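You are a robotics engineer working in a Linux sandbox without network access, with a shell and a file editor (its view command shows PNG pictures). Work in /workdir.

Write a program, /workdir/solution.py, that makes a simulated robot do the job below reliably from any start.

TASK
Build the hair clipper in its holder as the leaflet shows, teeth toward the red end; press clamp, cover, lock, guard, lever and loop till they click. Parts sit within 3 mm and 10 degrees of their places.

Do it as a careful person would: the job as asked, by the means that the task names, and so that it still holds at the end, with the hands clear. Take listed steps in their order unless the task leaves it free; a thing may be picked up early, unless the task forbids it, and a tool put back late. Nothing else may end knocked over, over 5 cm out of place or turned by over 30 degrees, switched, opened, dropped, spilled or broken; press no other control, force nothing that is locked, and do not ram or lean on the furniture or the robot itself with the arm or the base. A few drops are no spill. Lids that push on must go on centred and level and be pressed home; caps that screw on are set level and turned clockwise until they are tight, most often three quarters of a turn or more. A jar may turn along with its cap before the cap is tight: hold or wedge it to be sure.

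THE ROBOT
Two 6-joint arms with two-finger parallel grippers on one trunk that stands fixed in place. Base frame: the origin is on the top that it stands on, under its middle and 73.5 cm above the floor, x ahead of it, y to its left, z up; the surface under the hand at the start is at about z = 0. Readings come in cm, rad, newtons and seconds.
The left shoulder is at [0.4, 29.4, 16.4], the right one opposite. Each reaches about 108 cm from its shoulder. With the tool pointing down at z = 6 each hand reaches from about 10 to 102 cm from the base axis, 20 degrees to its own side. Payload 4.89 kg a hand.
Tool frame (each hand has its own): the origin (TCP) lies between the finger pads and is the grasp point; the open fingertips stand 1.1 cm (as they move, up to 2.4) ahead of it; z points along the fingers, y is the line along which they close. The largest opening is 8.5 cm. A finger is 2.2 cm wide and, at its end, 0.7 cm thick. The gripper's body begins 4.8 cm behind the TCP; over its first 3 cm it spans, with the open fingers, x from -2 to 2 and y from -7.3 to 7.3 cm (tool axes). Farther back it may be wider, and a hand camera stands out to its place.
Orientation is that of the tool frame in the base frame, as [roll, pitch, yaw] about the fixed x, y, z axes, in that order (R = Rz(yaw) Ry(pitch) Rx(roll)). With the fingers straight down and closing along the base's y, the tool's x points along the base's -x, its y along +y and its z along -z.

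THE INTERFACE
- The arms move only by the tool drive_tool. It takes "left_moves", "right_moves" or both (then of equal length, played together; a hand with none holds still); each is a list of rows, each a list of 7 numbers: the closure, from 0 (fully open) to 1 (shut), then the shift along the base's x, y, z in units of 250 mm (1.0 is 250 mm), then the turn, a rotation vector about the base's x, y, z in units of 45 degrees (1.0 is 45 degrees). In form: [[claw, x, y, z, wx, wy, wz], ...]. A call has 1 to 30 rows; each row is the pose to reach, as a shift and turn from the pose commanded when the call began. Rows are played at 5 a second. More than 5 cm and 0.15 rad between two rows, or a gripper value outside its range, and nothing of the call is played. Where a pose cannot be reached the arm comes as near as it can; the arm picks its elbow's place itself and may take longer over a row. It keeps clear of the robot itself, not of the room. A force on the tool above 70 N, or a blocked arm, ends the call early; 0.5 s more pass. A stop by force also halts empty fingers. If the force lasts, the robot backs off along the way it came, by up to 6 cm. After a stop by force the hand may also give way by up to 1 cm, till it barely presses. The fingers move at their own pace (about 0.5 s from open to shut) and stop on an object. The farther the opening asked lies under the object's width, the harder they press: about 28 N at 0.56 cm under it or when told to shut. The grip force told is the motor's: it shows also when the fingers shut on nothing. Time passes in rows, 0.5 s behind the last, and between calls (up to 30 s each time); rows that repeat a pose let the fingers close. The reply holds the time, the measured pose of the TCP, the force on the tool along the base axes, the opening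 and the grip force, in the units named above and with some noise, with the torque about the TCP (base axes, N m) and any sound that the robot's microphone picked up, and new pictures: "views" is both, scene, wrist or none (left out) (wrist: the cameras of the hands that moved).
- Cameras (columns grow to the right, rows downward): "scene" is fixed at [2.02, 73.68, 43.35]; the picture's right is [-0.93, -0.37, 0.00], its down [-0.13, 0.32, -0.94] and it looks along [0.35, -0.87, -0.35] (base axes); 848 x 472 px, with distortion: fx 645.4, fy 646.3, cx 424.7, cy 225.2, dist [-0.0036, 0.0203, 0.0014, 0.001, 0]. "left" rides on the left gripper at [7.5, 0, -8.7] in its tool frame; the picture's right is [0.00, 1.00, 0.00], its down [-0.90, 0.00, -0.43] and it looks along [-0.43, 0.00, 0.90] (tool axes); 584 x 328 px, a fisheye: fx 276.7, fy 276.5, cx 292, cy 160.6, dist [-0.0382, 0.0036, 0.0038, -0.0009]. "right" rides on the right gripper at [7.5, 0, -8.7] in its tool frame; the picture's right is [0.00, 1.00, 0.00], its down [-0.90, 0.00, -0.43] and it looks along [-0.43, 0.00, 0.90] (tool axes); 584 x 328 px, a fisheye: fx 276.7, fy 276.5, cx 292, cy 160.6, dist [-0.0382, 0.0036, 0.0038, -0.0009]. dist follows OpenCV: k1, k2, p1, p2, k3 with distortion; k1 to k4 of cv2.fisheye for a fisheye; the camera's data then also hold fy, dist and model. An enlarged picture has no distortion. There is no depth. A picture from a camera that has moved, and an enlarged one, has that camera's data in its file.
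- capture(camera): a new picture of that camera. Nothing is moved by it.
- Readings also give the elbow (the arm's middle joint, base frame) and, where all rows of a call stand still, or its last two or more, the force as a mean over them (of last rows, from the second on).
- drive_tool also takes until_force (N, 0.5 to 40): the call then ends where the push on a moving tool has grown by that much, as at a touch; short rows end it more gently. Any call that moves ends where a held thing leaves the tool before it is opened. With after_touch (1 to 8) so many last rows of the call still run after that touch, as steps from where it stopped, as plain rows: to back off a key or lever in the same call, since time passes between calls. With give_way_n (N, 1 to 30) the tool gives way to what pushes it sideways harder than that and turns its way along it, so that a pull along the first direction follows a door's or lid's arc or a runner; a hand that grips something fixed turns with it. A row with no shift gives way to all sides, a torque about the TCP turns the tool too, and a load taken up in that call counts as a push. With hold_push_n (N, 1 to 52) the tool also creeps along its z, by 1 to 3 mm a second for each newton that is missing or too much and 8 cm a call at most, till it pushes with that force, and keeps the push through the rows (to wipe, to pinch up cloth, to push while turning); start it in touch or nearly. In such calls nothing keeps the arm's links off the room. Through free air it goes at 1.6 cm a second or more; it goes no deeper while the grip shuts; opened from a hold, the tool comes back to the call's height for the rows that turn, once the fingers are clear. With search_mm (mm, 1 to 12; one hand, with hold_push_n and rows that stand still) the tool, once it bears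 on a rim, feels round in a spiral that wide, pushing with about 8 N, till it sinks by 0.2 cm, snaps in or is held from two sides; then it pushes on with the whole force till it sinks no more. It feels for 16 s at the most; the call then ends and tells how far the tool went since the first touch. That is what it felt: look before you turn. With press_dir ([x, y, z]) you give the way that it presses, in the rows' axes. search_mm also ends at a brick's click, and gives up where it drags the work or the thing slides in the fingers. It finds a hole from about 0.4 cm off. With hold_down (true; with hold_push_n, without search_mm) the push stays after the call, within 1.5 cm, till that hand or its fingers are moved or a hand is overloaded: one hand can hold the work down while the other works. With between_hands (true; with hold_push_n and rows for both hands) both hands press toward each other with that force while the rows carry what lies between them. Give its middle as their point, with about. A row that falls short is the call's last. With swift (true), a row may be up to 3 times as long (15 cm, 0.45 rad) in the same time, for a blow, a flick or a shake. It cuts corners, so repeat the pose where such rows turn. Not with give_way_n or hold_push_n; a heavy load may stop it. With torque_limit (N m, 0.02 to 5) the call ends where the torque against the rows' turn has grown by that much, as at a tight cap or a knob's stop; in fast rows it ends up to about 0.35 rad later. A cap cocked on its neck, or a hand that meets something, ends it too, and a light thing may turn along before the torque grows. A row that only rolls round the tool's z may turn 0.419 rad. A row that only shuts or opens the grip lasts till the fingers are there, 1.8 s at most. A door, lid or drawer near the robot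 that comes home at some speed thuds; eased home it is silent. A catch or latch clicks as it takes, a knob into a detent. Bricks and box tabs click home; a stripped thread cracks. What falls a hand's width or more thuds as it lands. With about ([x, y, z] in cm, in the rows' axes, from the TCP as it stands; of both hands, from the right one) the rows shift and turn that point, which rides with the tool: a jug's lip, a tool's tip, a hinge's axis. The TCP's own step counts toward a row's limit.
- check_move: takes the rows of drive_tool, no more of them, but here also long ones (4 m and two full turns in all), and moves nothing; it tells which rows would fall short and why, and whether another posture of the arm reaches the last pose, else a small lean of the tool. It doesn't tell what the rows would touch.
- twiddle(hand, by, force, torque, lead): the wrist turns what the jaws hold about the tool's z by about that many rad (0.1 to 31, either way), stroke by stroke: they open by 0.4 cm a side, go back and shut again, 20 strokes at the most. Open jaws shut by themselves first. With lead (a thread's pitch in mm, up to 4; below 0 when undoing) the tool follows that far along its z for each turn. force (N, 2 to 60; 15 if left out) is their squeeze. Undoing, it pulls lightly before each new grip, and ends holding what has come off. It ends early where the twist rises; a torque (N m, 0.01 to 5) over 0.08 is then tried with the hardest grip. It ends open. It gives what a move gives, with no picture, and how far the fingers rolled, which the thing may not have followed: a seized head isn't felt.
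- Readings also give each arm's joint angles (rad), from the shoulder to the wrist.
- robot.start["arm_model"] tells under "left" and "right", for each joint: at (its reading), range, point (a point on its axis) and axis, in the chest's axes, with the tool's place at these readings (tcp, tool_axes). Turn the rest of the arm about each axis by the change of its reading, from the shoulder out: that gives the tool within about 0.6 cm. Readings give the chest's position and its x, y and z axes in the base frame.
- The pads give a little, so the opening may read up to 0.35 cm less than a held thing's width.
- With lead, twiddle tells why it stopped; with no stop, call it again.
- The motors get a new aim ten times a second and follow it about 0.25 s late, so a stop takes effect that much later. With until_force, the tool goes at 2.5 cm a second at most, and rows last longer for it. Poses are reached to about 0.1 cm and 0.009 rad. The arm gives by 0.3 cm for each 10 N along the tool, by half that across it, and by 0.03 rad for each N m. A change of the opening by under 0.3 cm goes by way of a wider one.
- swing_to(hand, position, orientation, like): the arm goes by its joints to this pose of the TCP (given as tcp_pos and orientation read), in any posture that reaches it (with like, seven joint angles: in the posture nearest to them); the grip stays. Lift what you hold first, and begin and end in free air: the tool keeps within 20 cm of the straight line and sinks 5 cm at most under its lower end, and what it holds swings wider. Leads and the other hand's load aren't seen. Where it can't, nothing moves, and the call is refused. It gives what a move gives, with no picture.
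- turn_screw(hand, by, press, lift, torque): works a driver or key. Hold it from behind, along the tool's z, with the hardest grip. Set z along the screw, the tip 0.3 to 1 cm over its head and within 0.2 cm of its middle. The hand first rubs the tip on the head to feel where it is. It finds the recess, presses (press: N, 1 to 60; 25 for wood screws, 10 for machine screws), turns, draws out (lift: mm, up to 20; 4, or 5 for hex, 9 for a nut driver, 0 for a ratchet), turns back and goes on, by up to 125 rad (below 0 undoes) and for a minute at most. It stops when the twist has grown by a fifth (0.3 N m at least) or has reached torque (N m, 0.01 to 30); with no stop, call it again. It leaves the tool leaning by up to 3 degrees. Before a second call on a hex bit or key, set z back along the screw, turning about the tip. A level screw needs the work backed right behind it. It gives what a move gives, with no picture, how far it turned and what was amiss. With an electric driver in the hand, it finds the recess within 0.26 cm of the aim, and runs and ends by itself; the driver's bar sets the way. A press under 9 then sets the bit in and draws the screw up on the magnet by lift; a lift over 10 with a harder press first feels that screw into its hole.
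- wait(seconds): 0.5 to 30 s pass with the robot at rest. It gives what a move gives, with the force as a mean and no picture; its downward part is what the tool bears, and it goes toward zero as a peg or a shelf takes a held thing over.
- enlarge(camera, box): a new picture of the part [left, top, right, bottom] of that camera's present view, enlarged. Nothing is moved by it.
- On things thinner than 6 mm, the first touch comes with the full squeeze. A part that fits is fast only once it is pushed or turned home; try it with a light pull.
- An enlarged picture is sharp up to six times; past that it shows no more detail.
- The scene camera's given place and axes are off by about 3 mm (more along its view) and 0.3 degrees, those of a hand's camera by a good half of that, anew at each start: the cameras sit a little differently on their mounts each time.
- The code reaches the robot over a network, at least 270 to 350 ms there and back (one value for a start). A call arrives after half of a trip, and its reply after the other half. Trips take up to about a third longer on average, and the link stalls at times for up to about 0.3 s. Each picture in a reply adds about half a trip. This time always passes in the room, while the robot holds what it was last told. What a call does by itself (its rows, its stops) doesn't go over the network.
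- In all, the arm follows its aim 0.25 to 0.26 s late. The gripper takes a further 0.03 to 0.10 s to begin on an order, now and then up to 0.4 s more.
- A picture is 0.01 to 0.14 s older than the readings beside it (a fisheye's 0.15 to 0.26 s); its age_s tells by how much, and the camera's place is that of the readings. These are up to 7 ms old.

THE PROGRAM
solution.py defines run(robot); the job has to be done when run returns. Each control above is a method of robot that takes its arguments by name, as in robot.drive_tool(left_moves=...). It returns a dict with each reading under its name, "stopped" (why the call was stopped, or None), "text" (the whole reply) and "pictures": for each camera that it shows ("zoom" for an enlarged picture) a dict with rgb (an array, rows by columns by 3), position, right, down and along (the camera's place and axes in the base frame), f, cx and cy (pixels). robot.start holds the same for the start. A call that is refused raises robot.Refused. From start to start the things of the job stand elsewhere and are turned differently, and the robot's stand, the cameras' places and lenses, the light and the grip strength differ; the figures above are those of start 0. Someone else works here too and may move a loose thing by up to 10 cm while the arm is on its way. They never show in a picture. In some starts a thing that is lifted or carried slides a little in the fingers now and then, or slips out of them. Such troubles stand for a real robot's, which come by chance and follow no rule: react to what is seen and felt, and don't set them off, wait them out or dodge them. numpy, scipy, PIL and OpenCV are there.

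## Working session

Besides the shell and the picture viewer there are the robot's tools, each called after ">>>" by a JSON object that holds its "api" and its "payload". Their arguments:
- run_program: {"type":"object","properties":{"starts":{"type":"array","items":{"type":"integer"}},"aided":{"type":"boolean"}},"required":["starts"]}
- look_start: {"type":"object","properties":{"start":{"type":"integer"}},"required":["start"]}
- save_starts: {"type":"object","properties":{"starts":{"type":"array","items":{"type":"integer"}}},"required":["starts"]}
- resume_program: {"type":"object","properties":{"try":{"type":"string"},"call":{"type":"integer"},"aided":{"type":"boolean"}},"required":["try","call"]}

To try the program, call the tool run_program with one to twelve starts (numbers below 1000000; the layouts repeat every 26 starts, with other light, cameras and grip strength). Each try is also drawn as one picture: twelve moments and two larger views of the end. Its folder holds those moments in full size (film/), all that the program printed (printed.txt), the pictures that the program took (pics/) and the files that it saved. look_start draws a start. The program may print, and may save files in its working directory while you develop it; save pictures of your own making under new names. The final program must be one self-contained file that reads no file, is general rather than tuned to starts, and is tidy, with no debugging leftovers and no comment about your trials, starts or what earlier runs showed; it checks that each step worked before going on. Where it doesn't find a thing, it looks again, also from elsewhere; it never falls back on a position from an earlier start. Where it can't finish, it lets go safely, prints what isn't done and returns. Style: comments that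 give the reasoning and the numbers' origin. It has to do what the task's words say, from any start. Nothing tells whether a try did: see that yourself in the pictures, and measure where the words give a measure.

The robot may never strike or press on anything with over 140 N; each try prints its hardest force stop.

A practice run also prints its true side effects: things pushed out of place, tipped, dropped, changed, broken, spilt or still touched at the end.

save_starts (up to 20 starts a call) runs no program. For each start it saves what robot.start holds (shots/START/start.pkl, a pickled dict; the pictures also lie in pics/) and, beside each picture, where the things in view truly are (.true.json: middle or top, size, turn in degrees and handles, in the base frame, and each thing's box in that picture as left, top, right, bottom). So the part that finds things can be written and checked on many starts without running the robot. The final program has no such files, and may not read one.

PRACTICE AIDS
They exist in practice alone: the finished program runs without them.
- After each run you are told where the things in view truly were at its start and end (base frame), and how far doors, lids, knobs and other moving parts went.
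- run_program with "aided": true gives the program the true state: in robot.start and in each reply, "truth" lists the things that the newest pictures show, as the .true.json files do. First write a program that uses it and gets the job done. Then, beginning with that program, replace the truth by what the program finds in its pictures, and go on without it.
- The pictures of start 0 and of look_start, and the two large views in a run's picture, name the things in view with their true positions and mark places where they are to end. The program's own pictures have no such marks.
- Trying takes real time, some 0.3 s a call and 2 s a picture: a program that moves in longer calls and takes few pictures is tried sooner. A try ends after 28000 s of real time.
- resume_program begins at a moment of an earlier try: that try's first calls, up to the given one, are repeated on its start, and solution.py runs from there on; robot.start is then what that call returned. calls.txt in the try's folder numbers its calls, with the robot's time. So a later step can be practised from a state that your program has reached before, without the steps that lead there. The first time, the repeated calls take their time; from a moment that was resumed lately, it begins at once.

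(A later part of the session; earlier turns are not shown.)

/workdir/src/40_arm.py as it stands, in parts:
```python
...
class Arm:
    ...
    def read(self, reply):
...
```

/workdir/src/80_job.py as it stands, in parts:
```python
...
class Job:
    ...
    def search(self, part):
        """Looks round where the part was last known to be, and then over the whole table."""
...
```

>>> {"api": "run_program", "payload": {"starts": [5,6,7,8,9,10,11,12,13,14,15,16], "aided": true}}

```text
start 5: the program ran to its end; ended at 792 s after 436 calls; force stops 0; side effects: clip rest is still touched; picture: runs/019_start5/film.png
truly, at the start (base frame, cm): open clipper shell middle [35.5, 36.5, 1.7], turned 64.0 degrees; switch slider middle [36.8, 15.0, 0.9], turned -79.0 degrees; circuit board middle [41.1, 0.3, 2.0], turned -85.0 degrees; battery pack middle [8.4, 13.6, 1.0], turned -174.0 degrees; clipper motor middle [35.6, 20.4, 0.9], turned 22.0 degrees; drive block middle [6.8, -6.4, 0.5], turned -60.0 degrees; gold comb plate middle [41.6, -5.4, 1.5], turned -85.0 degrees; steel comb plate middle [42.1, -12.2, 1.6], turned -85.0 degrees; motor clamp middle [42.8, 15.9, 0.8], turned 36.0 degrees; clipper cover middle [40.3, -27.2, 1.0], turned 172.0 degrees; plate lock middle [19.4, -0.5, 0.5], turned 134.0 degrees; grey guard comb middle [20.3, -35.6, 0.9], turned -117.0 degrees; taper lever middle [15.4, 14.4, 0.6], turned -62.0 degrees; hanging loop middle [22.1, 29.1, 0.5], turned -161.0 degrees; clipper leaflet middle [55.9, 5.5, 13.3], turned -90.0 degrees; ribbed rest middle [41.6, -6.4, 0.7], turned -85.0 degrees
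truly, at the end (base frame, cm): open clipper shell middle [29.2, 6.8, 4.7], turned -90.0 degrees; circuit board middle [29.9, 6.1, 5.0], turned -90.0 degrees; battery pack middle [29.9, 10.4, 4.4], turned -90.0 degrees; clipper motor middle [29.9, 2.9, 4.3], turned -91.0 degrees; drive block middle [29.9, -0.6, 5.1], turned -88.0 degrees; gold comb plate middle [29.9, -1.2, 5.6], turned -88.0 degrees; steel comb plate middle [36.4, -12.4, 0.5], turned -86.0 degrees; motor clamp middle [29.9, 3.1, 4.8], turned -91.0 degrees; clipper cover middle [29.9, 7.4, 5.6], turned -90.0 degrees; plate lock middle [19.4, -0.5, 0.5], turned 134.0 degrees; grey guard comb middle [20.3, -35.6, 0.9], turned -117.0 degrees; taper lever middle [15.4, 14.4, 0.6], turned -62.0 degrees; hanging loop middle [22.1, 29.1, 0.5], turned -161.0 degrees; ribbed rest middle [39.1, -6.8, 0.7], turned -82.0 degrees; clipper leaflet middle [55.9, 5.5, 13.3], turned -90.0 degrees
9  -5.39] yaw 4 tilt 8 [0.0, 0.9]
Stopped: it could not be picked up. Not built in: steel plate, lock, guard, lever, loop

start 6: the program ran to its end; ended at 371 s after 164 calls; force stops 0; side effects: none; picture: runs/019_start6/film.png
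truly, at the start (base frame, cm): open clipper shell middle [42.4, 36.3, 1.7], turned 94.0 degrees; switch slider middle [43.2, -9.1, 0.9], turned -29.0 degrees; circuit board middle [28.8, -21.4, 2.0], turned -84.0 degrees; battery pack middle [43.8, 4.9, 1.0], turned -169.0 degrees; clipper motor middle [35.0, 35.1, 0.9], turned -101.0 degrees; drive block middle [11.3, -3.4, 0.5], turned -2.0 degrees; gold comb plate middle [29.4, -27.1, 1.5], turned -84.0 degrees; steel comb plate middle [30.2, -33.8, 1.6], turned -84.0 degrees; motor clamp middle [21.2, -4.8, 0.8], turned 88.0 degrees; clipper cover middle [46.0, -35.7, 1.0], turned -166.0 degrees; plate lock middle [36.4, -16.6, 0.5], turned -20.0 degrees; grey guard comb middle [18.6, -32.2, 0.9], turned -66.0 degrees; taper lever middle [21.9, 33.8, 0.6], turned -171.0 degrees; hanging loop middle [24.9, 8.0, 0.5], turned -12.0 degrees; clipper leaflet middle [59.2, 0.7, 13.3], turned -90.0 degrees; ribbed rest middle [29.5, -28.1, 0.7], turned -84.0 degrees
truly, at the end (base frame, cm): open clipper shell middle [34.3, 1.8, 4.7], turned -90.0 degrees; circuit board middle [35.0, 1.1, 5.0], turned -90.0 degrees; battery pack middle [35.1, 5.5, 4.4], turned 90.0 degrees; clipper motor middle [35.1, -2.1, 4.3], turned -90.0 degrees; drive block middle [11.3, -3.4, 0.5], turned -2.0 degrees; gold comb plate middle [29.4, -27.1, 1.5], turned -84.0 degrees; steel comb plate middle [30.2, -33.8, 1.6], turned -84.0 degrees; motor clamp middle [35.1, -1.9, 4.8], turned 90.0 degrees; clipper cover middle [46.0, -35.7, 1.0], turned -166.0 degrees; plate lock middle [36.4, -16.6, 0.5], turned -20.0 degrees; grey guard comb middle [18.6, -32.2, 0.9], turned -66.0 degrees; taper lever middle [21.9, 33.8, 0.6], turned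 -171.0 degrees; hanging loop middle [24.9, 8.0, 0.5], turned -12.0 degrees; ribbed rest middle [29.5, -28.1, 0.7], turned -84.0 degrees; clipper leaflet middle [59.2, 0.7, 13.3], turned -90.0 degrees
6 t hand did not get where it should: None. Not built in: cover, block, gold plate, steel plate, lock, guard, lever, loop

start 7: the program ran to its end; ended at 1222 s after 592 calls; force stops 0; side effects: none; picture: runs/019_start7/film.png
truly, at the start (base frame, cm): open clipper shell middle [46.7, 41.9, 1.7], turned -153.0 degrees; switch slider middle [10.8, 21.4, 0.9], turned 112.0 degrees; circuit board middle [36.6, -9.4, 2.0], turned -120.0 degrees; battery pack middle [34.9, 23.3, 1.0], turned 47.0 degrees; clipper motor middle [21.9, 6.7, 0.9], turned 4.0 degrees; drive block middle [27.0, 23.1, 0.5], turned 138.0 degrees; gold comb plate middle [33.8, -14.3, 1.5], turned -120.0 degrees; steel comb plate middle [30.3, -20.2, 1.6], turned -120.0 degrees; motor clamp middle [21.2, 33.1, 0.8], turned 20.0 degrees; clipper cover middle [39.4, -30.7, 1.0], turned 4.0 degrees; plate lock middle [23.0, -11.8, 0.5], turned -51.0 degrees; grey guard comb middle [12.2, -7.8, 0.9], turned -102.0 degrees; taper lever middle [14.1, 14.7, 0.6], turned -135.0 degrees; hanging loop middle [-0.9, 16.6, 0.5], turned -34.0 degrees; clipper leaflet middle [55.1, 4.7, 13.3], turned -88.0 degrees; ribbed rest middle [33.3, -15.2, 0.7], turned -120.0 degrees
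truly, at the end (base frame, cm): open clipper shell middle [29.4, 6.7, 4.7], turned -90.0 degrees; switch slider middle [30.0, 6.1, 4.3], turned -180.0 degrees; circuit board middle [30.0, 6.0, 5.0], turned -90.0 degrees; battery pack middle [30.0, 10.3, 4.4], turned -90.0 degrees; clipper motor middle [30.0, 2.7, 4.3], turned -90.0 degrees; drive block middle [30.1, -0.8, 5.0], turned -90.0 degrees; gold comb plate middle [30.1, -1.4, 5.6], turned -90.0 degrees; steel comb plate middle [30.1, -1.5, 5.9], turned -90.0 degrees; motor clamp middle [30.1, 2.9, 4.8], turned 90.0 degrees; clipper cover middle [30.1, 7.2, 5.6], turned -90.0 degrees; plate lock middle [20.1, -5.8, 0.5], turned 90.0 degrees; grey guard comb middle [12.2, -7.8, 0.9], turned -102.0 degrees; taper lever middle [14.1, 14.7, 0.6], turned -135.0 degrees; hanging loop middle [-0.9, 16.6, 0.5], turned -34.0 degrees; ribbed rest middle [33.3, -15.2, 0.7], turned -120.0 degrees; clipper leaflet middle [55.1, 4.7, 13.3], turned -88.0 degrees
10 seat [ 5.49 -9.82 -6.02] yaw -180 tilt 0 [0.0, 1.0]
Stopped: it would not go in. Not built in: lock, guard, lever, loop

start 8: the program ran to its end; ended at 915 s after 480 calls; force stops 0; side effects: none; picture: runs/019_start8/film.png
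truly, at the start (base frame, cm): open clipper shell middle [39.5, 40.2, 1.7], turned -118.0 degrees; switch slider middle [42.9, 1.7, 0.9], turned 147.0 degrees; circuit board middle [38.9, -15.0, 2.0], turned -91.0 degrees; battery pack middle [42.2, 27.8, 1.0], turned 12.0 degrees; clipper motor middle [23.9, 15.8, 0.9], turned 38.0 degrees; drive block middle [27.6, 2.6, 0.5], turned -110.0 degrees; gold comb plate middle [38.8, -20.7, 1.5], turned -91.0 degrees; steel comb plate middle [38.7, -27.5, 1.6], turned -91.0 degrees; motor clamp middle [22.0, 8.0, 0.8], turned -68.0 degrees; clipper cover middle [52.0, -26.3, 1.0], turned 29.0 degrees; plate lock middle [13.6, -6.2, 0.5], turned -84.0 degrees; grey guard comb middle [14.8, 2.6, 0.9], turned -158.0 degrees; taper lever middle [34.3, 24.8, 0.6], turned -89.0 degrees; hanging loop middle [28.0, 30.4, 0.5], turned 40.0 degrees; clipper leaflet middle [60.9, 5.5, 13.3], turned -90.0 degrees; ribbed rest middle [38.8, -21.7, 0.7], turned -91.0 degrees
truly, at the end (base frame, cm): open clipper shell middle [34.2, 6.7, 4.7], turned -90.0 degrees; circuit board middle [35.0, 6.0, 5.0], turned -89.0 degrees; battery pack middle [34.9, 10.3, 4.4], turned -90.0 degrees; clipper motor middle [34.9, 2.8, 4.3], turned -90.0 degrees; drive block middle [35.0, -0.7, 5.0], turned -91.0 degrees; gold comb plate middle [34.9, -1.4, 5.6], turned -90.0 degrees; steel comb plate middle [35.0, -1.5, 5.9], turned -90.0 degrees; motor clamp middle [35.0, 2.9, 4.8], turned -90.0 degrees; clipper cover middle [34.9, 7.2, 5.6], turned -89.0 degrees; plate lock middle [35.0, -0.4, 6.6], turned 90.0 degrees; grey guard comb middle [35.0, -3.0, 6.2], turned -91.0 degrees; taper lever middle [31.8, 3.6, 4.8], turned -90.0 degrees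; hanging loop middle [28.0, 30.4, 0.5], turned 40.0 degrees; pink claw clip middle [34.0, 67.0, 1.5], turned -82.0 degrees; clipper leaflet middle [60.9, 5.5, 13.3], turned -90.0 degrees
13 2  -7.11  -4.09] yaw 130 tilt 0 [0.0, 0.9]
Stopped: the left hand did not get where it should: None. Not built in: loop

start 9: the program ran to its end; ended at 702 s after 369 calls; force stops 0; side effects: none; picture: runs/019_start9/film.png
truly, at the start (base frame, cm): open clipper shell middle [40.0, 27.7, 1.7], turned 131.0 degrees; switch slider middle [28.6, 22.6, 0.9], turned 116.0 degrees; circuit board middle [34.1, -15.6, 2.0], turned -95.0 degrees; battery pack middle [20.3, 0.3, 1.0], turned 39.0 degrees; clipper motor middle [23.6, 33.1, 0.9], turned 136.0 degrees; drive block middle [22.1, -34.3, 0.5], turned -75.0 degrees; gold comb plate middle [33.6, -21.3, 1.5], turned -95.0 degrees; steel comb plate middle [33.0, -28.1, 1.6], turned -95.0 degrees; motor clamp middle [18.2, 30.5, 0.8], turned -64.0 degrees; clipper cover middle [44.6, -30.4, 1.0], turned -138.0 degrees; plate lock middle [22.0, -7.7, 0.5], turned -98.0 degrees; grey guard comb middle [14.8, -27.5, 0.9], turned 69.0 degrees; taper lever middle [43.1, 1.0, 0.6], turned 106.0 degrees; hanging loop middle [45.9, 7.0, 0.5], turned 159.0 degrees; clipper leaflet middle [60.4, 3.2, 13.3], turned -87.0 degrees; ribbed rest middle [33.5, -22.3, 0.7], turned -95.0 degrees
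truly, at the end (base frame, cm): open clipper shell middle [34.3, 1.8, 4.7], turned -90.0 degrees; circuit board middle [35.0, 1.1, 5.0], turned -90.0 degrees; battery pack middle [35.0, 5.4, 4.4], turned -90.0 degrees; clipper motor middle [35.0, -2.2, 4.3], turned -90.0 degrees; drive block middle [35.0, -5.6, 5.0], turned -90.0 degrees; gold comb plate middle [35.0, -6.2, 5.6], turned -90.0 degrees; steel comb plate middle [35.0, -6.3, 5.9], turned -90.0 degrees; motor clamp middle [35.0, -1.9, 4.8], turned 90.0 degrees; clipper cover middle [35.0, 2.4, 5.6], turned -90.0 degrees; plate lock middle [35.0, -5.2, 6.6], turned -90.0 degrees; grey guard comb middle [35.0, -7.9, 6.2], turned -90.0 degrees; taper lever middle [31.8, -1.2, 4.8], turned -91.0 degrees; hanging loop middle [35.0, 10.7, 4.7], turned -90.0 degrees
14 all

start 10: the program ran to its end; ended at 964 s after 371 calls; force stops 0; side effects: none; picture: runs/019_start10/film.png
truly, at the start (base frame, cm): open clipper shell middle [32.8, 24.2, 1.7], turned -90.0 degrees; switch slider middle [46.8, 19.0, 0.9], turned -64.0 degrees; circuit board middle [28.7, -25.8, 2.0], turned -101.0 degrees; battery pack middle [24.7, 31.9, 1.0], turned -85.0 degrees; clipper motor middle [22.6, 25.0, 0.9], turned 179.0 degrees; drive block middle [15.7, -2.1, 0.5], turned -96.0 degrees; gold comb plate middle [27.6, -31.4, 1.5], turned -101.0 degrees; steel comb plate middle [26.3, -38.0, 1.6], turned -101.0 degrees; motor clamp middle [13.7, -20.6, 0.8], turned -91.0 degrees; clipper cover middle [16.9, -12.6, 1.0], turned -178.0 degrees; plate lock middle [16.5, -31.9, 0.5], turned -43.0 degrees; grey guard comb middle [18.2, -39.0, 0.9], turned 33.0 degrees; taper lever middle [27.9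, 11.7, 0.6], turned -145.0 degrees; hanging loop middle [38.3, 5.9, 0.5], turned -130.0 degrees; clipper leaflet middle [53.5, -4.5, 13.3], turned -91.0 degrees; ribbed rest middle [27.4, -32.3, 0.7], turned -101.0 degrees
truly, at the end (base frame, cm): open clipper shell middle [29.3, -3.2, 4.7], turned -90.0 degrees; switch slider middle [30.0, -3.8, 4.3], turned -90.0 degrees; circuit board middle [30.0, -3.9, 5.0], turned -89.0 degrees; battery pack middle [30.0, 0.4, 4.4], turned -90.0 degrees; clipper motor middle [30.1, -7.2, 4.5], turned -90.0 degrees; drive block middle [15.7, -2.1, 0.5], turned -96.0 degrees; gold comb plate middle [27.6, -31.4, 1.5], turned -101.0 degrees; steel comb plate middle [26.3, -38.0, 1.6], turned -101.0 degrees; motor clamp middle [19.7, -6.1, 0.6], turned 135.0 degrees; clipper cover middle [16.9, -12.6, 1.0], turned -178.0 degrees; plate lock middle [16.5, -31.9, 0.5], turned -43.0 degrees; grey guard comb middle [18.2, -39.0, 0.9], turned 33.0 degrees; taper lever middle [27.9, 11.7, 0.6], turned -145.0 degrees; hanging loop middle [38.3, 5.9, 0.5], turned -130.0 degrees; ribbed rest middle [27.4, -32.3, 0.7], turned -101.0 degrees; clipper leaflet middle [53.5, -4.5, 13.3], turned -91.0 degrees
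5 topped: it could not be picked up. Not built in: clamp, cover, block, gold plate, steel plate, lock, guard, lever, loop

start 11: the program ran to its end; ended at 660 s after 377 calls; force stops 0; side effects: none; picture: runs/019_start11/film.png
truly, at the start (base frame, cm): open clipper shell middle [42.8, 15.6, 1.7], turned -77.0 degrees; switch slider middle [26.2, 1.9, 0.9], turned 21.0 degrees; circuit board middle [33.0, -29.2, 2.0], turned -105.0 degrees; battery pack middle [21.3, -21.6, 1.0], turned 148.0 degrees; clipper motor middle [28.5, -7.5, 0.9], turned -145.0 degrees; drive block middle [43.7, -31.9, 0.5], turned -159.0 degrees; gold comb plate middle [31.5, -34.7, 1.5], turned -105.0 degrees; steel comb plate middle [29.8, -41.3, 1.6], turned -105.0 degrees; motor clamp middle [25.5, -2.1, 0.8], turned 118.0 degrees; clipper cover middle [45.9, -7.6, 1.0], turned -88.0 degrees; plate lock middle [22.5, -12.9, 0.5], turned 30.0 degrees; taper lever middle [28.1, 33.0, 0.6], turned -119.0 degrees; hanging loop middle [31.2, 8.8, 0.5], turned 16.0 degrees; clipper leaflet middle [60.8, -9.1, 13.3], turned -88.0 degrees; ribbed rest middle [31.3, -35.7, 0.7], turned -105.0 degrees
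truly, at the end (base frame, cm): open clipper shell middle [34.3, -8.3, 4.7], turned -90.0 degrees; circuit board middle [35.0, -9.0, 5.0], turned -90.0 degrees; battery pack middle [35.0, -4.7, 4.4], turned -90.0 degrees; clipper motor middle [35.0, -12.2, 4.3], turned -90.0 degrees; drive block middle [35.1, -15.7, 5.0], turned -90.0 degrees; gold comb plate middle [35.1, -16.4, 5.6], turned -90.0 degrees; steel comb plate middle [35.1, -16.5, 5.9], turned -90.0 degrees; motor clamp middle [35.1, -12.1, 4.8], turned 90.0 degrees; clipper cover middle [35.0, -7.8, 5.6], turned -90.0 degrees; plate lock middle [35.1, -15.4, 6.6], turned 90.0 degrees; grey guard comb middle [7.3, -29.0, 0.9], turned -170.0 degrees; taper lever middle [28.1, 33.0, 0.6], turned -119.0 degrees; hanging loop middle [31.2, 8.8, 0.5], turned 16.0 degrees; ribbed rest middle [31.4, -35.7, 0.7], turned -105.0 degrees; clipper leaflet middle [60.8, -9.1, 13.3], turned -88.0 degrees
11  seat [ 11.03 -27.74  -5.36] yaw -80 tilt 0 [0.0, 1.7]
Stopped: no hand can get at it. Not built in: guard, lever, loop

start 12: the program ran to its end; ended at 780 s after 434 calls; force stops 0; side effects: none; picture: runs/019_start12/film.png
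truly, at the start (base frame, cm): open clipper shell middle [50.4, 32.4, 1.7], turned -165.0 degrees; switch slider middle [41.0, -1.7, 0.9], turned -1.0 degrees; circuit board middle [36.4, -16.7, 2.0], turned -106.0 degrees; battery pack middle [26.9, 3.7, 1.0], turned -48.0 degrees; clipper motor middle [26.4, 21.0, 0.9], turned -49.0 degrees; drive block middle [10.0, -2.9, 0.5], turned -91.0 degrees; gold comb plate middle [34.8, -22.1, 1.5], turned -106.0 degrees; steel comb plate middle [32.9, -28.7, 1.6], turned -106.0 degrees; motor clamp middle [45.6, -4.2, 0.8], turned 158.0 degrees; clipper cover middle [48.5, -30.4, 1.0], turned -13.0 degrees; plate lock middle [42.5, -18.1, 0.5], turned -13.0 degrees; grey guard comb middle [23.5, -31.4, 0.9], turned -60.0 degrees; taper lever middle [17.1, -7.0, 0.6], turned 134.0 degrees; clipper leaflet middle [60.9, 1.1, 13.3], turned -88.0 degrees; ribbed rest middle [34.5, -23.1, 0.7], turned -106.0 degrees
truly, at the end (base frame, cm): open clipper shell middle [34.3, 1.8, 4.7], turned -90.0 degrees; circuit board middle [35.0, 1.1, 5.0], turned -90.0 degrees; battery pack middle [35.0, 5.5, 4.4], turned -90.0 degrees; clipper motor middle [34.9, -2.1, 4.3], turned -90.0 degrees; drive block middle [34.9, -5.6, 5.0], turned -90.0 degrees; gold comb plate middle [35.0, -6.2, 5.6], turned -88.0 degrees; steel comb plate middle [34.9, -6.3, 5.9], turned -89.0 degrees; motor clamp middle [34.9, -1.9, 4.8], turned 90.0 degrees; clipper cover middle [35.0, 2.4, 5.6], turned -90.0 degrees; plate lock middle [34.1, -15.1, 1.2], turned 104.0 degrees; grey guard comb middle [23.5, -31.4, 0.9], turned -60.0 degrees; taper lever middle [17.1, -7.0, 0.6], turned 134.0 degrees; hanging loop middle [10.1, 30.8, 0.5], turned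 75.0 degrees; ribbed rest middle [34.3, -23.3, 0.7], turned -106.0 degrees; clipper leaflet middle [60.9, 1.1, 13.3], turned -88.0 degrees
10 .78 -0.82 -5.33] yaw -166 tilt 25 [0.0, 2.4]
Stopped: it could not be picked up. Not built in: lock, guard, lever, loop

start 13: the program ran to its end; ended at 686 s after 374 calls; force stops 0; side effects: none; picture: runs/019_start13/film.png
truly, at the start (base frame, cm): circuit board middle [42.7, -20.8, 2.0], turned -79.0 degrees; battery pack middle [32.2, 31.4, 1.0], turned -12.0 degrees; clipper motor middle [36.0, 20.9, 0.9], turned -19.0 degrees; drive block middle [19.0, -31.1, 0.5], turned 88.0 degrees; gold comb plate middle [43.7, -26.4, 1.5], turned -79.0 degrees; steel comb plate middle [45.0, -33.0, 1.6], turned -79.0 degrees; motor clamp middle [52.5, 29.2, 0.8], turned -146.0 degrees; clipper cover middle [12.8, -24.1, 1.0], turned -176.0 degrees; plate lock middle [51.0, -28.0, 0.5], turned -1.0 degrees; taper lever middle [41.2, 18.3, 0.6], turned -66.0 degrees; hanging loop middle [22.9, 32.2, 0.5], turned 174.0 degrees; clipper leaflet middle [60.2, 1.3, 13.3], turned -89.0 degrees; ribbed rest middle [43.9, -27.3, 0.7], turned -79.0 degrees
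truly, at the end (base frame, cm): open clipper shell middle [34.3, 1.8, 4.7], turned -90.0 degrees; switch slider middle [35.0, 1.2, 4.3], turned -90.0 degrees; circuit board middle [34.9, 1.1, 5.0], turned -90.0 degrees; battery pack middle [35.0, 5.5, 4.4], turned -91.0 degrees; clipper motor middle [35.0, -2.2, 4.3], turned -90.0 degrees; drive block middle [35.0, -5.6, 5.0], turned -90.0 degrees; gold comb plate middle [34.9, -6.3, 5.6], turned -90.0 degrees; steel comb plate middle [35.0, -6.4, 5.9], turned -90.0 degrees; motor clamp middle [35.0, -1.9, 4.8], turned -90.0 degrees; clipper cover middle [35.0, 2.4, 5.6], turned -90.0 degrees; plate lock middle [34.9, -5.2, 6.6], turned 90.0 degrees; grey guard comb middle [34.9, -7.9, 6.2], turned -90.0 degrees; taper lever middle [31.8, -1.2, 4.8], turned -90.0 degrees; hanging loop middle [35.0, 10.7, 4.7], turned -90.0 degrees
14 all

start 14: the program ran to its end; ended at 822 s after 413 calls; force stops 0; side effects: none; picture: runs/019_start14/film.png
truly, at the start (base frame, cm): open clipper shell middle [28.8, 20.7, 1.7], turned 2.0 degrees; switch slider middle [28.9, -17.7, 0.9], turned 72.0 degrees; circuit board middle [18.8, -8.1, 2.0], turned -107.0 degrees; battery pack middle [39.0, 7.1, 1.0], turned 69.0 degrees; clipper motor middle [9.6, 28.5, 0.9], turned -99.0 degrees; drive block middle [37.9, -5.8, 0.5], turned -68.0 degrees; gold comb plate middle [17.0, -13.6, 1.5], turned -107.0 degrees; steel comb plate middle [15.0, -20.1, 1.6], turned -107.0 degrees; motor clamp middle [21.4, 44.2, 0.8], turned -23.0 degrees; clipper cover middle [38.3, -34.6, 1.0], turned -121.0 degrees; plate lock middle [24.2, -28.1, 0.5], turned 161.0 degrees; grey guard comb middle [10.0,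 7.9, 0.9], turned 38.0 degrees; taper lever middle [17.0, 7.5, 0.6], turned 88.0 degrees; hanging loop middle [21.4, 28.7, 0.5], turned 175.0 degrees; clipper leaflet middle [53.3, 0.4, 13.3], turned -89.0 degrees
truly, at the end (base frame, cm): open clipper shell middle [29.2, 1.8, 4.7], turned -90.0 degrees; switch slider middle [29.9, 1.2, 4.3], turned 180.0 degrees; circuit board middle [29.9, 1.1, 5.0], turned -91.0 degrees; battery pack middle [29.9, 5.5, 4.4], turned -91.0 degrees; clipper motor middle [29.9, -2.2, 4.3], turned -90.0 degrees; drive block middle [30.0, -5.5, 5.0], turned -90.0 degrees; gold comb plate middle [29.9, -6.2, 5.6], turned -90.0 degrees; steel comb plate middle [29.9, -6.3, 5.9], turned -90.0 degrees; motor clamp middle [29.9, -1.9, 4.8], turned 90.0 degrees; clipper cover middle [30.0, 2.4, 5.6], turned -90.0 degrees; plate lock middle [29.9, -5.2, 6.6], turned 89.0 degrees; grey guard comb middle [29.9, -7.9, 6.2], turned -90.0 degrees; taper lever middle [26.8, -1.2, 4.8], turned -91.0 degrees; hanging loop middle [30.0, 10.7, 4.7], turned -90.0 degrees
14 all

start 15: the program ran to its end; ended at 731 s after 396 calls; force stops 0; side effects: none; picture: runs/019_start15/film.png
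truly, at the start (base frame, cm): open clipper shell middle [40.0, 24.8, 1.7], turned -96.0 degrees; switch slider middle [26.5, 3.6, 0.9], turned 151.0 degrees; circuit board middle [39.4, -25.8, 2.0], turned -74.0 degrees; battery pack middle [45.1, 6.6, 1.0], turned -94.0 degrees; clipper motor middle [13.2, 16.7, 0.9], turned -58.0 degrees; drive block middle [18.9, -11.9, 0.5], turned -123.0 degrees; gold comb plate middle [41.0, -31.2, 1.5], turned -74.0 degrees; steel comb plate middle [43.0, -37.7, 1.6], turned -74.0 degrees; motor clamp middle [44.3, -8.1, 0.8], turned -153.0 degrees; clipper cover middle [27.4, -31.7, 1.0], turned 98.0 degrees; grey guard comb middle [31.8, -49.3, 0.9], turned -12.0 degrees; taper lever middle [15.8, -0.5, 0.6], turned -41.0 degrees; hanging loop middle [31.5, 10.4, 0.5], turned 83.0 degrees; clipper leaflet middle [59.9, -16.6, 13.3], turned -95.0 degrees; ribbed rest middle [41.3, -32.2, 0.7], turned -74.0 degrees
truly, at the end (base frame, cm): open clipper shell middle [34.2, -8.2, 4.7], turned -90.0 degrees; switch slider middle [35.0, -8.8, 4.3], turned 90.0 degrees; circuit board middle [35.0, -8.9, 5.0], turned -91.0 degrees; battery pack middle [34.9, -4.5, 4.4], turned -90.0 degrees; clipper motor middle [35.0, -12.1, 4.3], turned -91.0 degrees; drive block middle [35.0, -15.5, 5.0], turned -90.0 degrees; gold comb plate middle [35.0, -16.2, 5.6], turned -89.0 degrees; steel comb plate middle [34.9, -16.3, 5.9], turned -90.0 degrees; motor clamp middle [35.0, -11.9, 4.8], turned -90.0 degrees; clipper cover middle [34.9, -7.6, 5.6], turned -90.0 degrees; plate lock middle [34.9, -15.2, 6.7], turned -90.0 degrees; grey guard comb middle [35.0, -17.9, 6.2], turned -90.0 degrees; taper lever middle [31.8, -11.2,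 4.8], turned -90.0 degrees; hanging loop middle [34.9, 0.7, 4.7], turned -90.0 degrees
14 all

start 16: the program ran to its end; ended at 761 s after 413 calls; force stops 0; side effects: none; picture: runs/019_start16/film.png
truly, at the start (base frame, cm): open clipper shell middle [46.9, 32.8, 1.7], turned 164.0 degrees; switch slider middle [18.2, 4.7, 0.9], turned 44.0 degrees; circuit board middle [29.9, -17.9, 2.0], turned -70.0 degrees; battery pack middle [24.7, 4.2, 1.0], turned -109.0 degrees; clipper motor middle [30.3, 28.7, 0.9], turned 174.0 degrees; drive block middle [20.3, -38.2, 0.5], turned 50.0 degrees; gold comb plate middle [31.9, -23.3, 1.5], turned -70.0 degrees; steel comb plate middle [34.3, -29.6, 1.6], turned -70.0 degrees; motor clamp middle [18.9, -1.4, 0.8], turned -130.0 degrees; clipper cover middle [44.3, -22.3, 1.0], turned 69.0 degrees; plate lock middle [25.1, -6.5, 0.5], turned 151.0 degrees; grey guard comb middle [12.4, -15.8, 0.9], turned 104.0 degrees; taper lever middle [25.0, 22.6, 0.6], turned 33.0 degrees; hanging loop middle [20.7, 29.1, 0.5], turned -63.0 degrees; clipper leaflet middle [60.8, -7.2, 13.3], turned -91.0 degrees; ribbed rest middle [32.3, -24.2, 0.7], turned -70.0 degrees
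truly, at the end (base frame, cm): open clipper shell middle [34.3, 1.8, 4.7], turned -91.0 degrees; switch slider middle [35.0, 1.2, 4.3], turned 89.0 degrees; circuit board middle [35.1, 1.2, 5.0], turned -91.0 degrees; battery pack middle [35.0, 5.5, 4.4], turned -90.0 degrees; clipper motor middle [35.0, -2.1, 4.3], turned -91.0 degrees; drive block middle [35.0, -5.6, 5.0], turned -91.0 degrees; gold comb plate middle [34.9, -6.2, 5.6], turned -91.0 degrees; steel comb plate middle [34.9, -6.3, 5.9], turned -91.0 degrees; motor clamp middle [35.0, -2.0, 4.8], turned 89.0 degrees; clipper cover middle [35.0, 2.3, 5.6], turned -90.0 degrees; plate lock middle [34.9, -5.2, 6.7], turned 90.0 degrees; grey guard comb middle [34.9, -7.9, 6.2], turned -92.0 degrees; taper lever middle [31.8, -1.2, 4.8], turned -91.0 degrees; hanging loop middle [35.1, 10.7, 4.7], turned -90.0 degrees
14 all
```

```bash
cd /workdir && cat > dev/odd.py <<'E'
import sys,re,glob
def short(l):
    l=re.sub(r'the (left|right) tool went since the first touch','went',l).replace('it sank and bears again, or is held from two sides','SANK')
    l=re.sub(r'stopped in row \d+ \((left|right) hand\):','',l); l=re.sub(r' +',' ',l).replace('[ ','[').replace(' ]',']'); l=re.sub(r'(?<!\d)0\.','.',l)
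    return l.replace(' tilt 0','').replace('recognise','rec').replace('in fingers','inf').replace('the held thing left the tool','LEFT').strip()
if __name__=='__main__':
  lim=int(sys.argv[2]) if len(sys.argv)>2 else 14
  for d in sorted(glob.glob('runs/'+sys.argv[1]),key=lambda d:int(d.split('start')[1])):
    t=open(d+'/log.txt').read(); print('#####',d[5:],re.findall(r'right (-\S+) missing (.*)',t))
    for b in t.split('\n== ')[1:]:
        L=b.split('\n'); m=re.search(r'seated \[(.*?)\] (\S+)',b)
        bad=b.count('recognise')!=1 or 'False' in re.sub(r"grasp \(.*?\)",'',b) or 'None' in b or 'STOP' in b or 'topped:' in b or 'pop' in b or not m or 'Trace' in b
        if m and not bad:
            v=[abs(float(x)) for x in m.group(1).split()]; bad=max(v[:2])>.2 or max(v[3:])>.06 or float(m.group(2))<(.25 if L[0].startswith('guard') else .5)
        tr=re.search(r'truth in seat \[(.*?)\] yaw (\S+) tilt (\S+)',b)
        if tr and not bad: bad=max(abs(float(x)) for x in tr.group(1).split())>.25 or float(tr.group(3))>4 or (abs(float(tr.group(2)))>6 and L[0].split()[0] not in('slider','clamp','lock'))
        if bad:
            out=[short(l) for l in L[1:] if l.strip() and not re.search(r'\] (heard: snap )?stopped in row.*TOUCH',l)]
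            out=[re.sub(r'(grasp .* w \S+) \[.*','\\1',l) for l in out]
            print(' ==',L[0].split(' cpu')[0]); print('\n'.join('    '+l[:170] for l in (out if len(out)<=lim else out[:lim-3]+['...']+out[-3:])))
E
python3 dev/odd.py '019_start[5-8]' 16
```

```text
##### 019_start5 [('-54.25', '[]')]
 == cover t 358 call 173
    rec False q [.31 .26 .17] truth [40.3, -27.2, 1.0] yaw 172.0
    search at [40.3, -27.2, 1.0] err [.1 .1] -0
    rec True q [.5 .3 .19] at [40.3, -27.2, 1.0] err [-. .1] -0
    grasp ('right', False, 0, 0) w 4.56
    inf [-.02 .06 -. . -. .] q .63 w 4.56
    lower True off [.01 -. .01] F [-.3 .7 -.2] w 4.56
    seated [.042 .032 . -. -.007 -.007] .56 shell [-1.29 -.08 .013]
    truth in seat [.05 .03 .03] yaw -1 [4.6, 6.6]
 == block t 453 call 210
    rec True q [.85 .85 .67] at [6.8, -6.4, .5] err [.1 .] 0
    grasp ('left', False, 180, -15) w 3.42
    moved aside [14.085 -5.66]
    rec True q [.92 .91 .74] at [14.0, -6.0, .5] err [.1 -.] -0
    grasp ('left', False, 0, 0) w 3.41
    inf [.08 .01 -.13 . -.01 -.] q .88 w 3.41
    [532 247] went: [-.11, -.09, -1.84] SANK [.3, .7, 1.0] 3.41
    lower True off [.14 -.08 -.15] F [-.46 -.28 4.29] w 3.41
    seated [-.002 -.023 . .001 .019 -.003] .68 shell [-1.313 -.102 .009]
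    truth in seat [.01 -.12 .06] yaw -1 [4.6, 5.5]
 == steel plate t 581 call 271
    rec True q [.85 .85 .7] at [42.1, -12.2, 1.6] err [.1 .] -0
    grasp ('left', True, 0, 0) w 5.38 None
    rec True q [.84 .83 .69] at [42.2, -12.4, 1.6] err [. -.] 0
    grasp ('left', True, 0, 0) w 5.4 None
    rec True q [.85 .85 .7] at [42.2, -12.2, 1.6] err [. .] -0
    grasp ('left', True, 0, 0) w 5.41 None
    rec True q [.85 .85 .7] at [42.2, -12.2, 1.6] err [. -.] 0
    grasp ('left', True, 0, 0) w 5.42 None
    rec True q [.84 .83 .68] at [42.2, -12.6, 1.6] err [.1 .] 0
    grasp ('left', True, 0, 0) w 5.39 None
    rec True q [.83 .83 .68] at [42.2, -12.6, 1.6] err [.1 .] -0
    grasp ('left', True, 0, 0) w 5.42 None
    rec True q [.83 .83 .68] at [42.3, -12.7, 1.6] err [.1 .1] -0
    ...
    grasp ('left', False, 0, 0) w 5.88 None
    truth in seat [11.09 6.34 -5.39] yaw 4 tilt 8 [.0, .9]
    Stopped: it could not be picked up. Not built in: steel plate, lock, guard, lever, loop
##### 019_start6 [('-59.5', '[]')]
 == battery t 290 call 123
    rec True q [.78 .74 .73] at [43.8, 4.9, 1.0] err [-.1 -.1] -180
    grasp ('left', False, 0, 0) w 2.6
    inf [.05 .02 -.21 . .1 .] q .70 w 2.6
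    lower True off [.01 .03 .08] F [-.5 -1.5 .3] w 2.6
    seated [.041 .03 . -.001 .006 .001] .75 shell [-1.299 .052 .002]
    truth in seat [-.08 .03 .07] yaw 180 [3.4, 5.3]
 == cover t 361 call 161
    rec False q [.3 .22 .18] truth [46.0, -35.7, 1.0] yaw -166.0
    [371 164] left hand out of reach, approached as far as the arm can: row 12 (row 12: joint 3 at its end (1 is at the shoulder); short by .6 cm and .07 rad) [.6, .5, .5] 8.
    STOPPED at [45.9 -35.7 21.3] goals [[45.9, -36.0, 12.5], [46.0, -35.9, 34.0], [46.0, -35.9, 34.0]] the left hand did not get where it should: None
    truth in seat [38.1 10.77 -4.57] yaw -76 [.0, 2.0]
    Stopped: the left hand did not get where it should: None. Not built in: cover, block, gold plate, steel plate, lock, guard, lever, loop
##### 019_start7 [('-54.25', '[]')]
 == board t 238 call 84
    rec True q [.67 .66 .3] at [36.6, -9.4, 2.0] err [-. -.1] -0
    grasp ('right', False, 0, 0) w 4.4 None
    rec True q [.68 .33 .29] at [36.3, -9.2, 2.0] err [-. -.] 0
    grasp ('right', False, 0, 0) w 3.17
    inf [.02 .01 -. . . .] q .67 w 3.17
    [292 113] went: [-.02, -.13, .03] SANK [.2, .9, .9] 3.17
    lower True off [.15 .03 .26] F [.18 -.06 7.84] w 3.17
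    seated [.05 .038 . -.001 .014 -.002] .66 shell [-1.238 .056 .001]
    truth in seat [.06 .08 .02] yaw -0 tilt 3 [4.4, 5.6]
 == lock t 574 call 289
    rec True q [.8 .8 .73] at [23.0, -11.8, .5] err [-.1 .1] -0
    grasp ('right', False, 180, 0) w 3.42
    inf [.14 -.06 -.36 . .16 -.] q .80 w 3.42
    lower False off [.07 .1 -.21] F [-2.2 -6.9 12.4] w 3.42
    inf [.01 -. -. . -. .] q .83 w 3.42
    lower False off [.12 . -.23] F [.4 -3. 1.2] w 3.42
    inf [.01 -.01 . . -. .] q .84 w 3.42
    lower False off [.11 .02 -.24] F [-2.2 -6.3 12.] w 3.42
    inf [-. .01 -. . -. -.] q .81 w 3.42
    lower False off [.11 .02 -.25] F [-2.3 -3.5 10.7] w 3.42
    moved aside [20. -6.]
    rec True q [.54 .54 .48] at [20.0, -5.7, .5] err [. -.1] 2
    grasp ('right', False, 0, 0) w 3.4
    ...
    moved aside [20. -6.]
    truth in seat [5.49 -9.82 -6.02] yaw -180 [.0, 1.0]
    Stopped: it would not go in. Not built in: lock, guard, lever, loop
##### 019_start8 [('-54.5', '[]')]
 == motor t 258 call 103
    rec True q [.76 .76 .54] at [23.9, 15.8, .9] err [.1 .] -0
    grasp ('left', False, 0, 0) w 2.34
    inf [-. .07 . . . .] q .80 w 2.34
    lower True off [-.08 .06 .52] F [-.7 -.2 -.1] w 2.34
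    seated [-.013 .054 . -.001 .005 .007] .42 shell [-1.164 -.051 .]
    truth in seat [-.2 -.01 .23] yaw 0 tilt 11 [3.3, 5.7]
 == battery t 303 call 133
    rec True q [.73 .63 .49] at [42.2, 27.8, 1.0] err [.1 .] -0
    grasp ('left', False, 0, 0) w 3.85 None
    rec False q [.08 .08 .07] truth [46.7, 23.5, 1.0] yaw 5.0
    search at [46.7, 23.5, 1.0] err [. -.1] -1
    rec True q [.68 .58 .39] at [46.7, 23.5, 1.0] err [.1 .] -1
    grasp ('left', False, 0, 0) w 2.6
    inf [.07 . -.19 . .01 -.] q .79 w 2.6
    lower True off [.06 .02 .03] F [1. .3 .6] w 2.6
    seated [-.031 -.017 . . .005 -.01] .77 shell [-1.158 -.038 -.002]
    truth in seat [-.11 -.15 .07] yaw -1 [3.4, 5.3]
 == clamp t 348 call 161
    rec True q [.81 .81 .81] at [22.0, 8.0, .8] err [.1 .1] -0
    grasp ('left', False, 0, 0) w 3.15
    inf [-.03 -.04 . -. . -.01] q .77 w 3.15
    [405 182] went: [-.01, .05, -.03] [.6, -1.3, 8.7] 3.15
    lower False off [-.14 .12 .31] F [.3 -1.1 3.4] w 3.15
    inf [.19 .04 -.18 -. -.08 -.] q .72 w 3.15
    lower False off [.13 .01 .09] F [.3 -1.7 1.9] w 3.15
    inf [.01 . -. . . -.] q .79 w 3.15
    lower False off [.16 .02 .06] F [1.1 -.6 3.4] w 3.15
    inf [-.02 -. -. -. -. -.] q .77 w 3.15
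    lower False off [.01 .01 .1] F [.8 -.3 3.8] w 3.15
    moved aside [44. 3.]
    rec True q [.87 .87 .87] at [43.6, 3.0, .8] err [.1 -.1] 0
    ...
    lower True off [.14 -.12 -.17] F [.8 -4.9 -.6] w 3.15
    seated [.034 .001 . .001 -.005 -.] .74 shell [-1.267 -.019 -.005]
    truth in seat [-.1 -.02 .] yaw 0 [4.0, 5.6]
 == block t 610 call 298
    rec True q [.87 .86 .7] at [27.6, 2.6, .5] err [.1 -.] -0
    grasp ('left', True, 0, 0) w 2.48
    moved aside [23.121 3.329]
    rec True q [.85 .85 .69] at [22.9, 3.2, .5] err [. -.1] -1
    grasp ('left', False, 0, 0) w 3.42
    inf [.15 -.01 -.51 . .01 -.] q .90 w 3.42
    [668 330] went: [.0, -.23, -1.83] SANK [-.8, .1, .8] 3.42
    lower True off [.2 -. -.19] F [-.37 .37 5.39] w 3.42
    seated [.032 -.039 . -.001 -.022 -.004] .59 shell [-1.303 -.064 .003]
    truth in seat [-.01 -.1 .06] yaw 0 [4.6, 5.5]
 == lock t 737 call 378
    rec True q [.72 .66 .66] at [13.6, -6.2, .5] err [.1 .1] -2
    grasp ('left', False, 0, 0) w 3.39
    inf [.27 .07 -.42 -. -.04 .] q .82 w 3.39
    lower False off [.03 -.03 -.02] F [.5 -.9 1.8] w 3.39
    inf [-.01 .04 . -. . .] q .87 w 3.39
    lower True off [.26 .04 -.38] F [.3 -3.3 .] w 3.39
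    seated [-.021 -.013 . .001 .009 .003] .52 shell [-1.285 -.002 .001]
    truth in seat [-.08 -.05 .07] yaw -180 [6.1, 7.1]
 == loop t 879 call 453
    rec True q [.78 .78 .78] at [28.0, 30.4, .5] err [.1 -.] -1
    grasp ('left', False, 0, 0) w 3.24 None
    rec True q [.78 .78 .6] at [28.0, 30.4, .5] err [.1 .] -1
    [902 470] left hand out of reach, approached as far as the arm can: row 3 (row 3: the arm would meet the robot's body; short by .4 cm and .0 rad) [.0, .6, -.7] 3.24
    grasp ('left', False, 0, 0) w 3.24 None
    rec True q [.77 .57 .43] at [28.0, 30.4, .5] err [.1 -.] -0
    [912 479] left hand out of reach, approached as far as the arm can: row 3 (row 3: the arm would meet the robot's body; short by .3 cm and .0 rad) [-.3, .4, -.4] 3.26
    grasp ('left', False, 0, 0) w 3.26 None
    STOPPED at [27.8 30.3 13.6] goals [[27.7, 30.1, 12.6]] the left hand did not get where it should: None
    truth in seat [-14.72 -7.11 -4.09] yaw 130 [.0, .9]
    Stopped: the left hand did not get where it should: None. Not built in: loop
```

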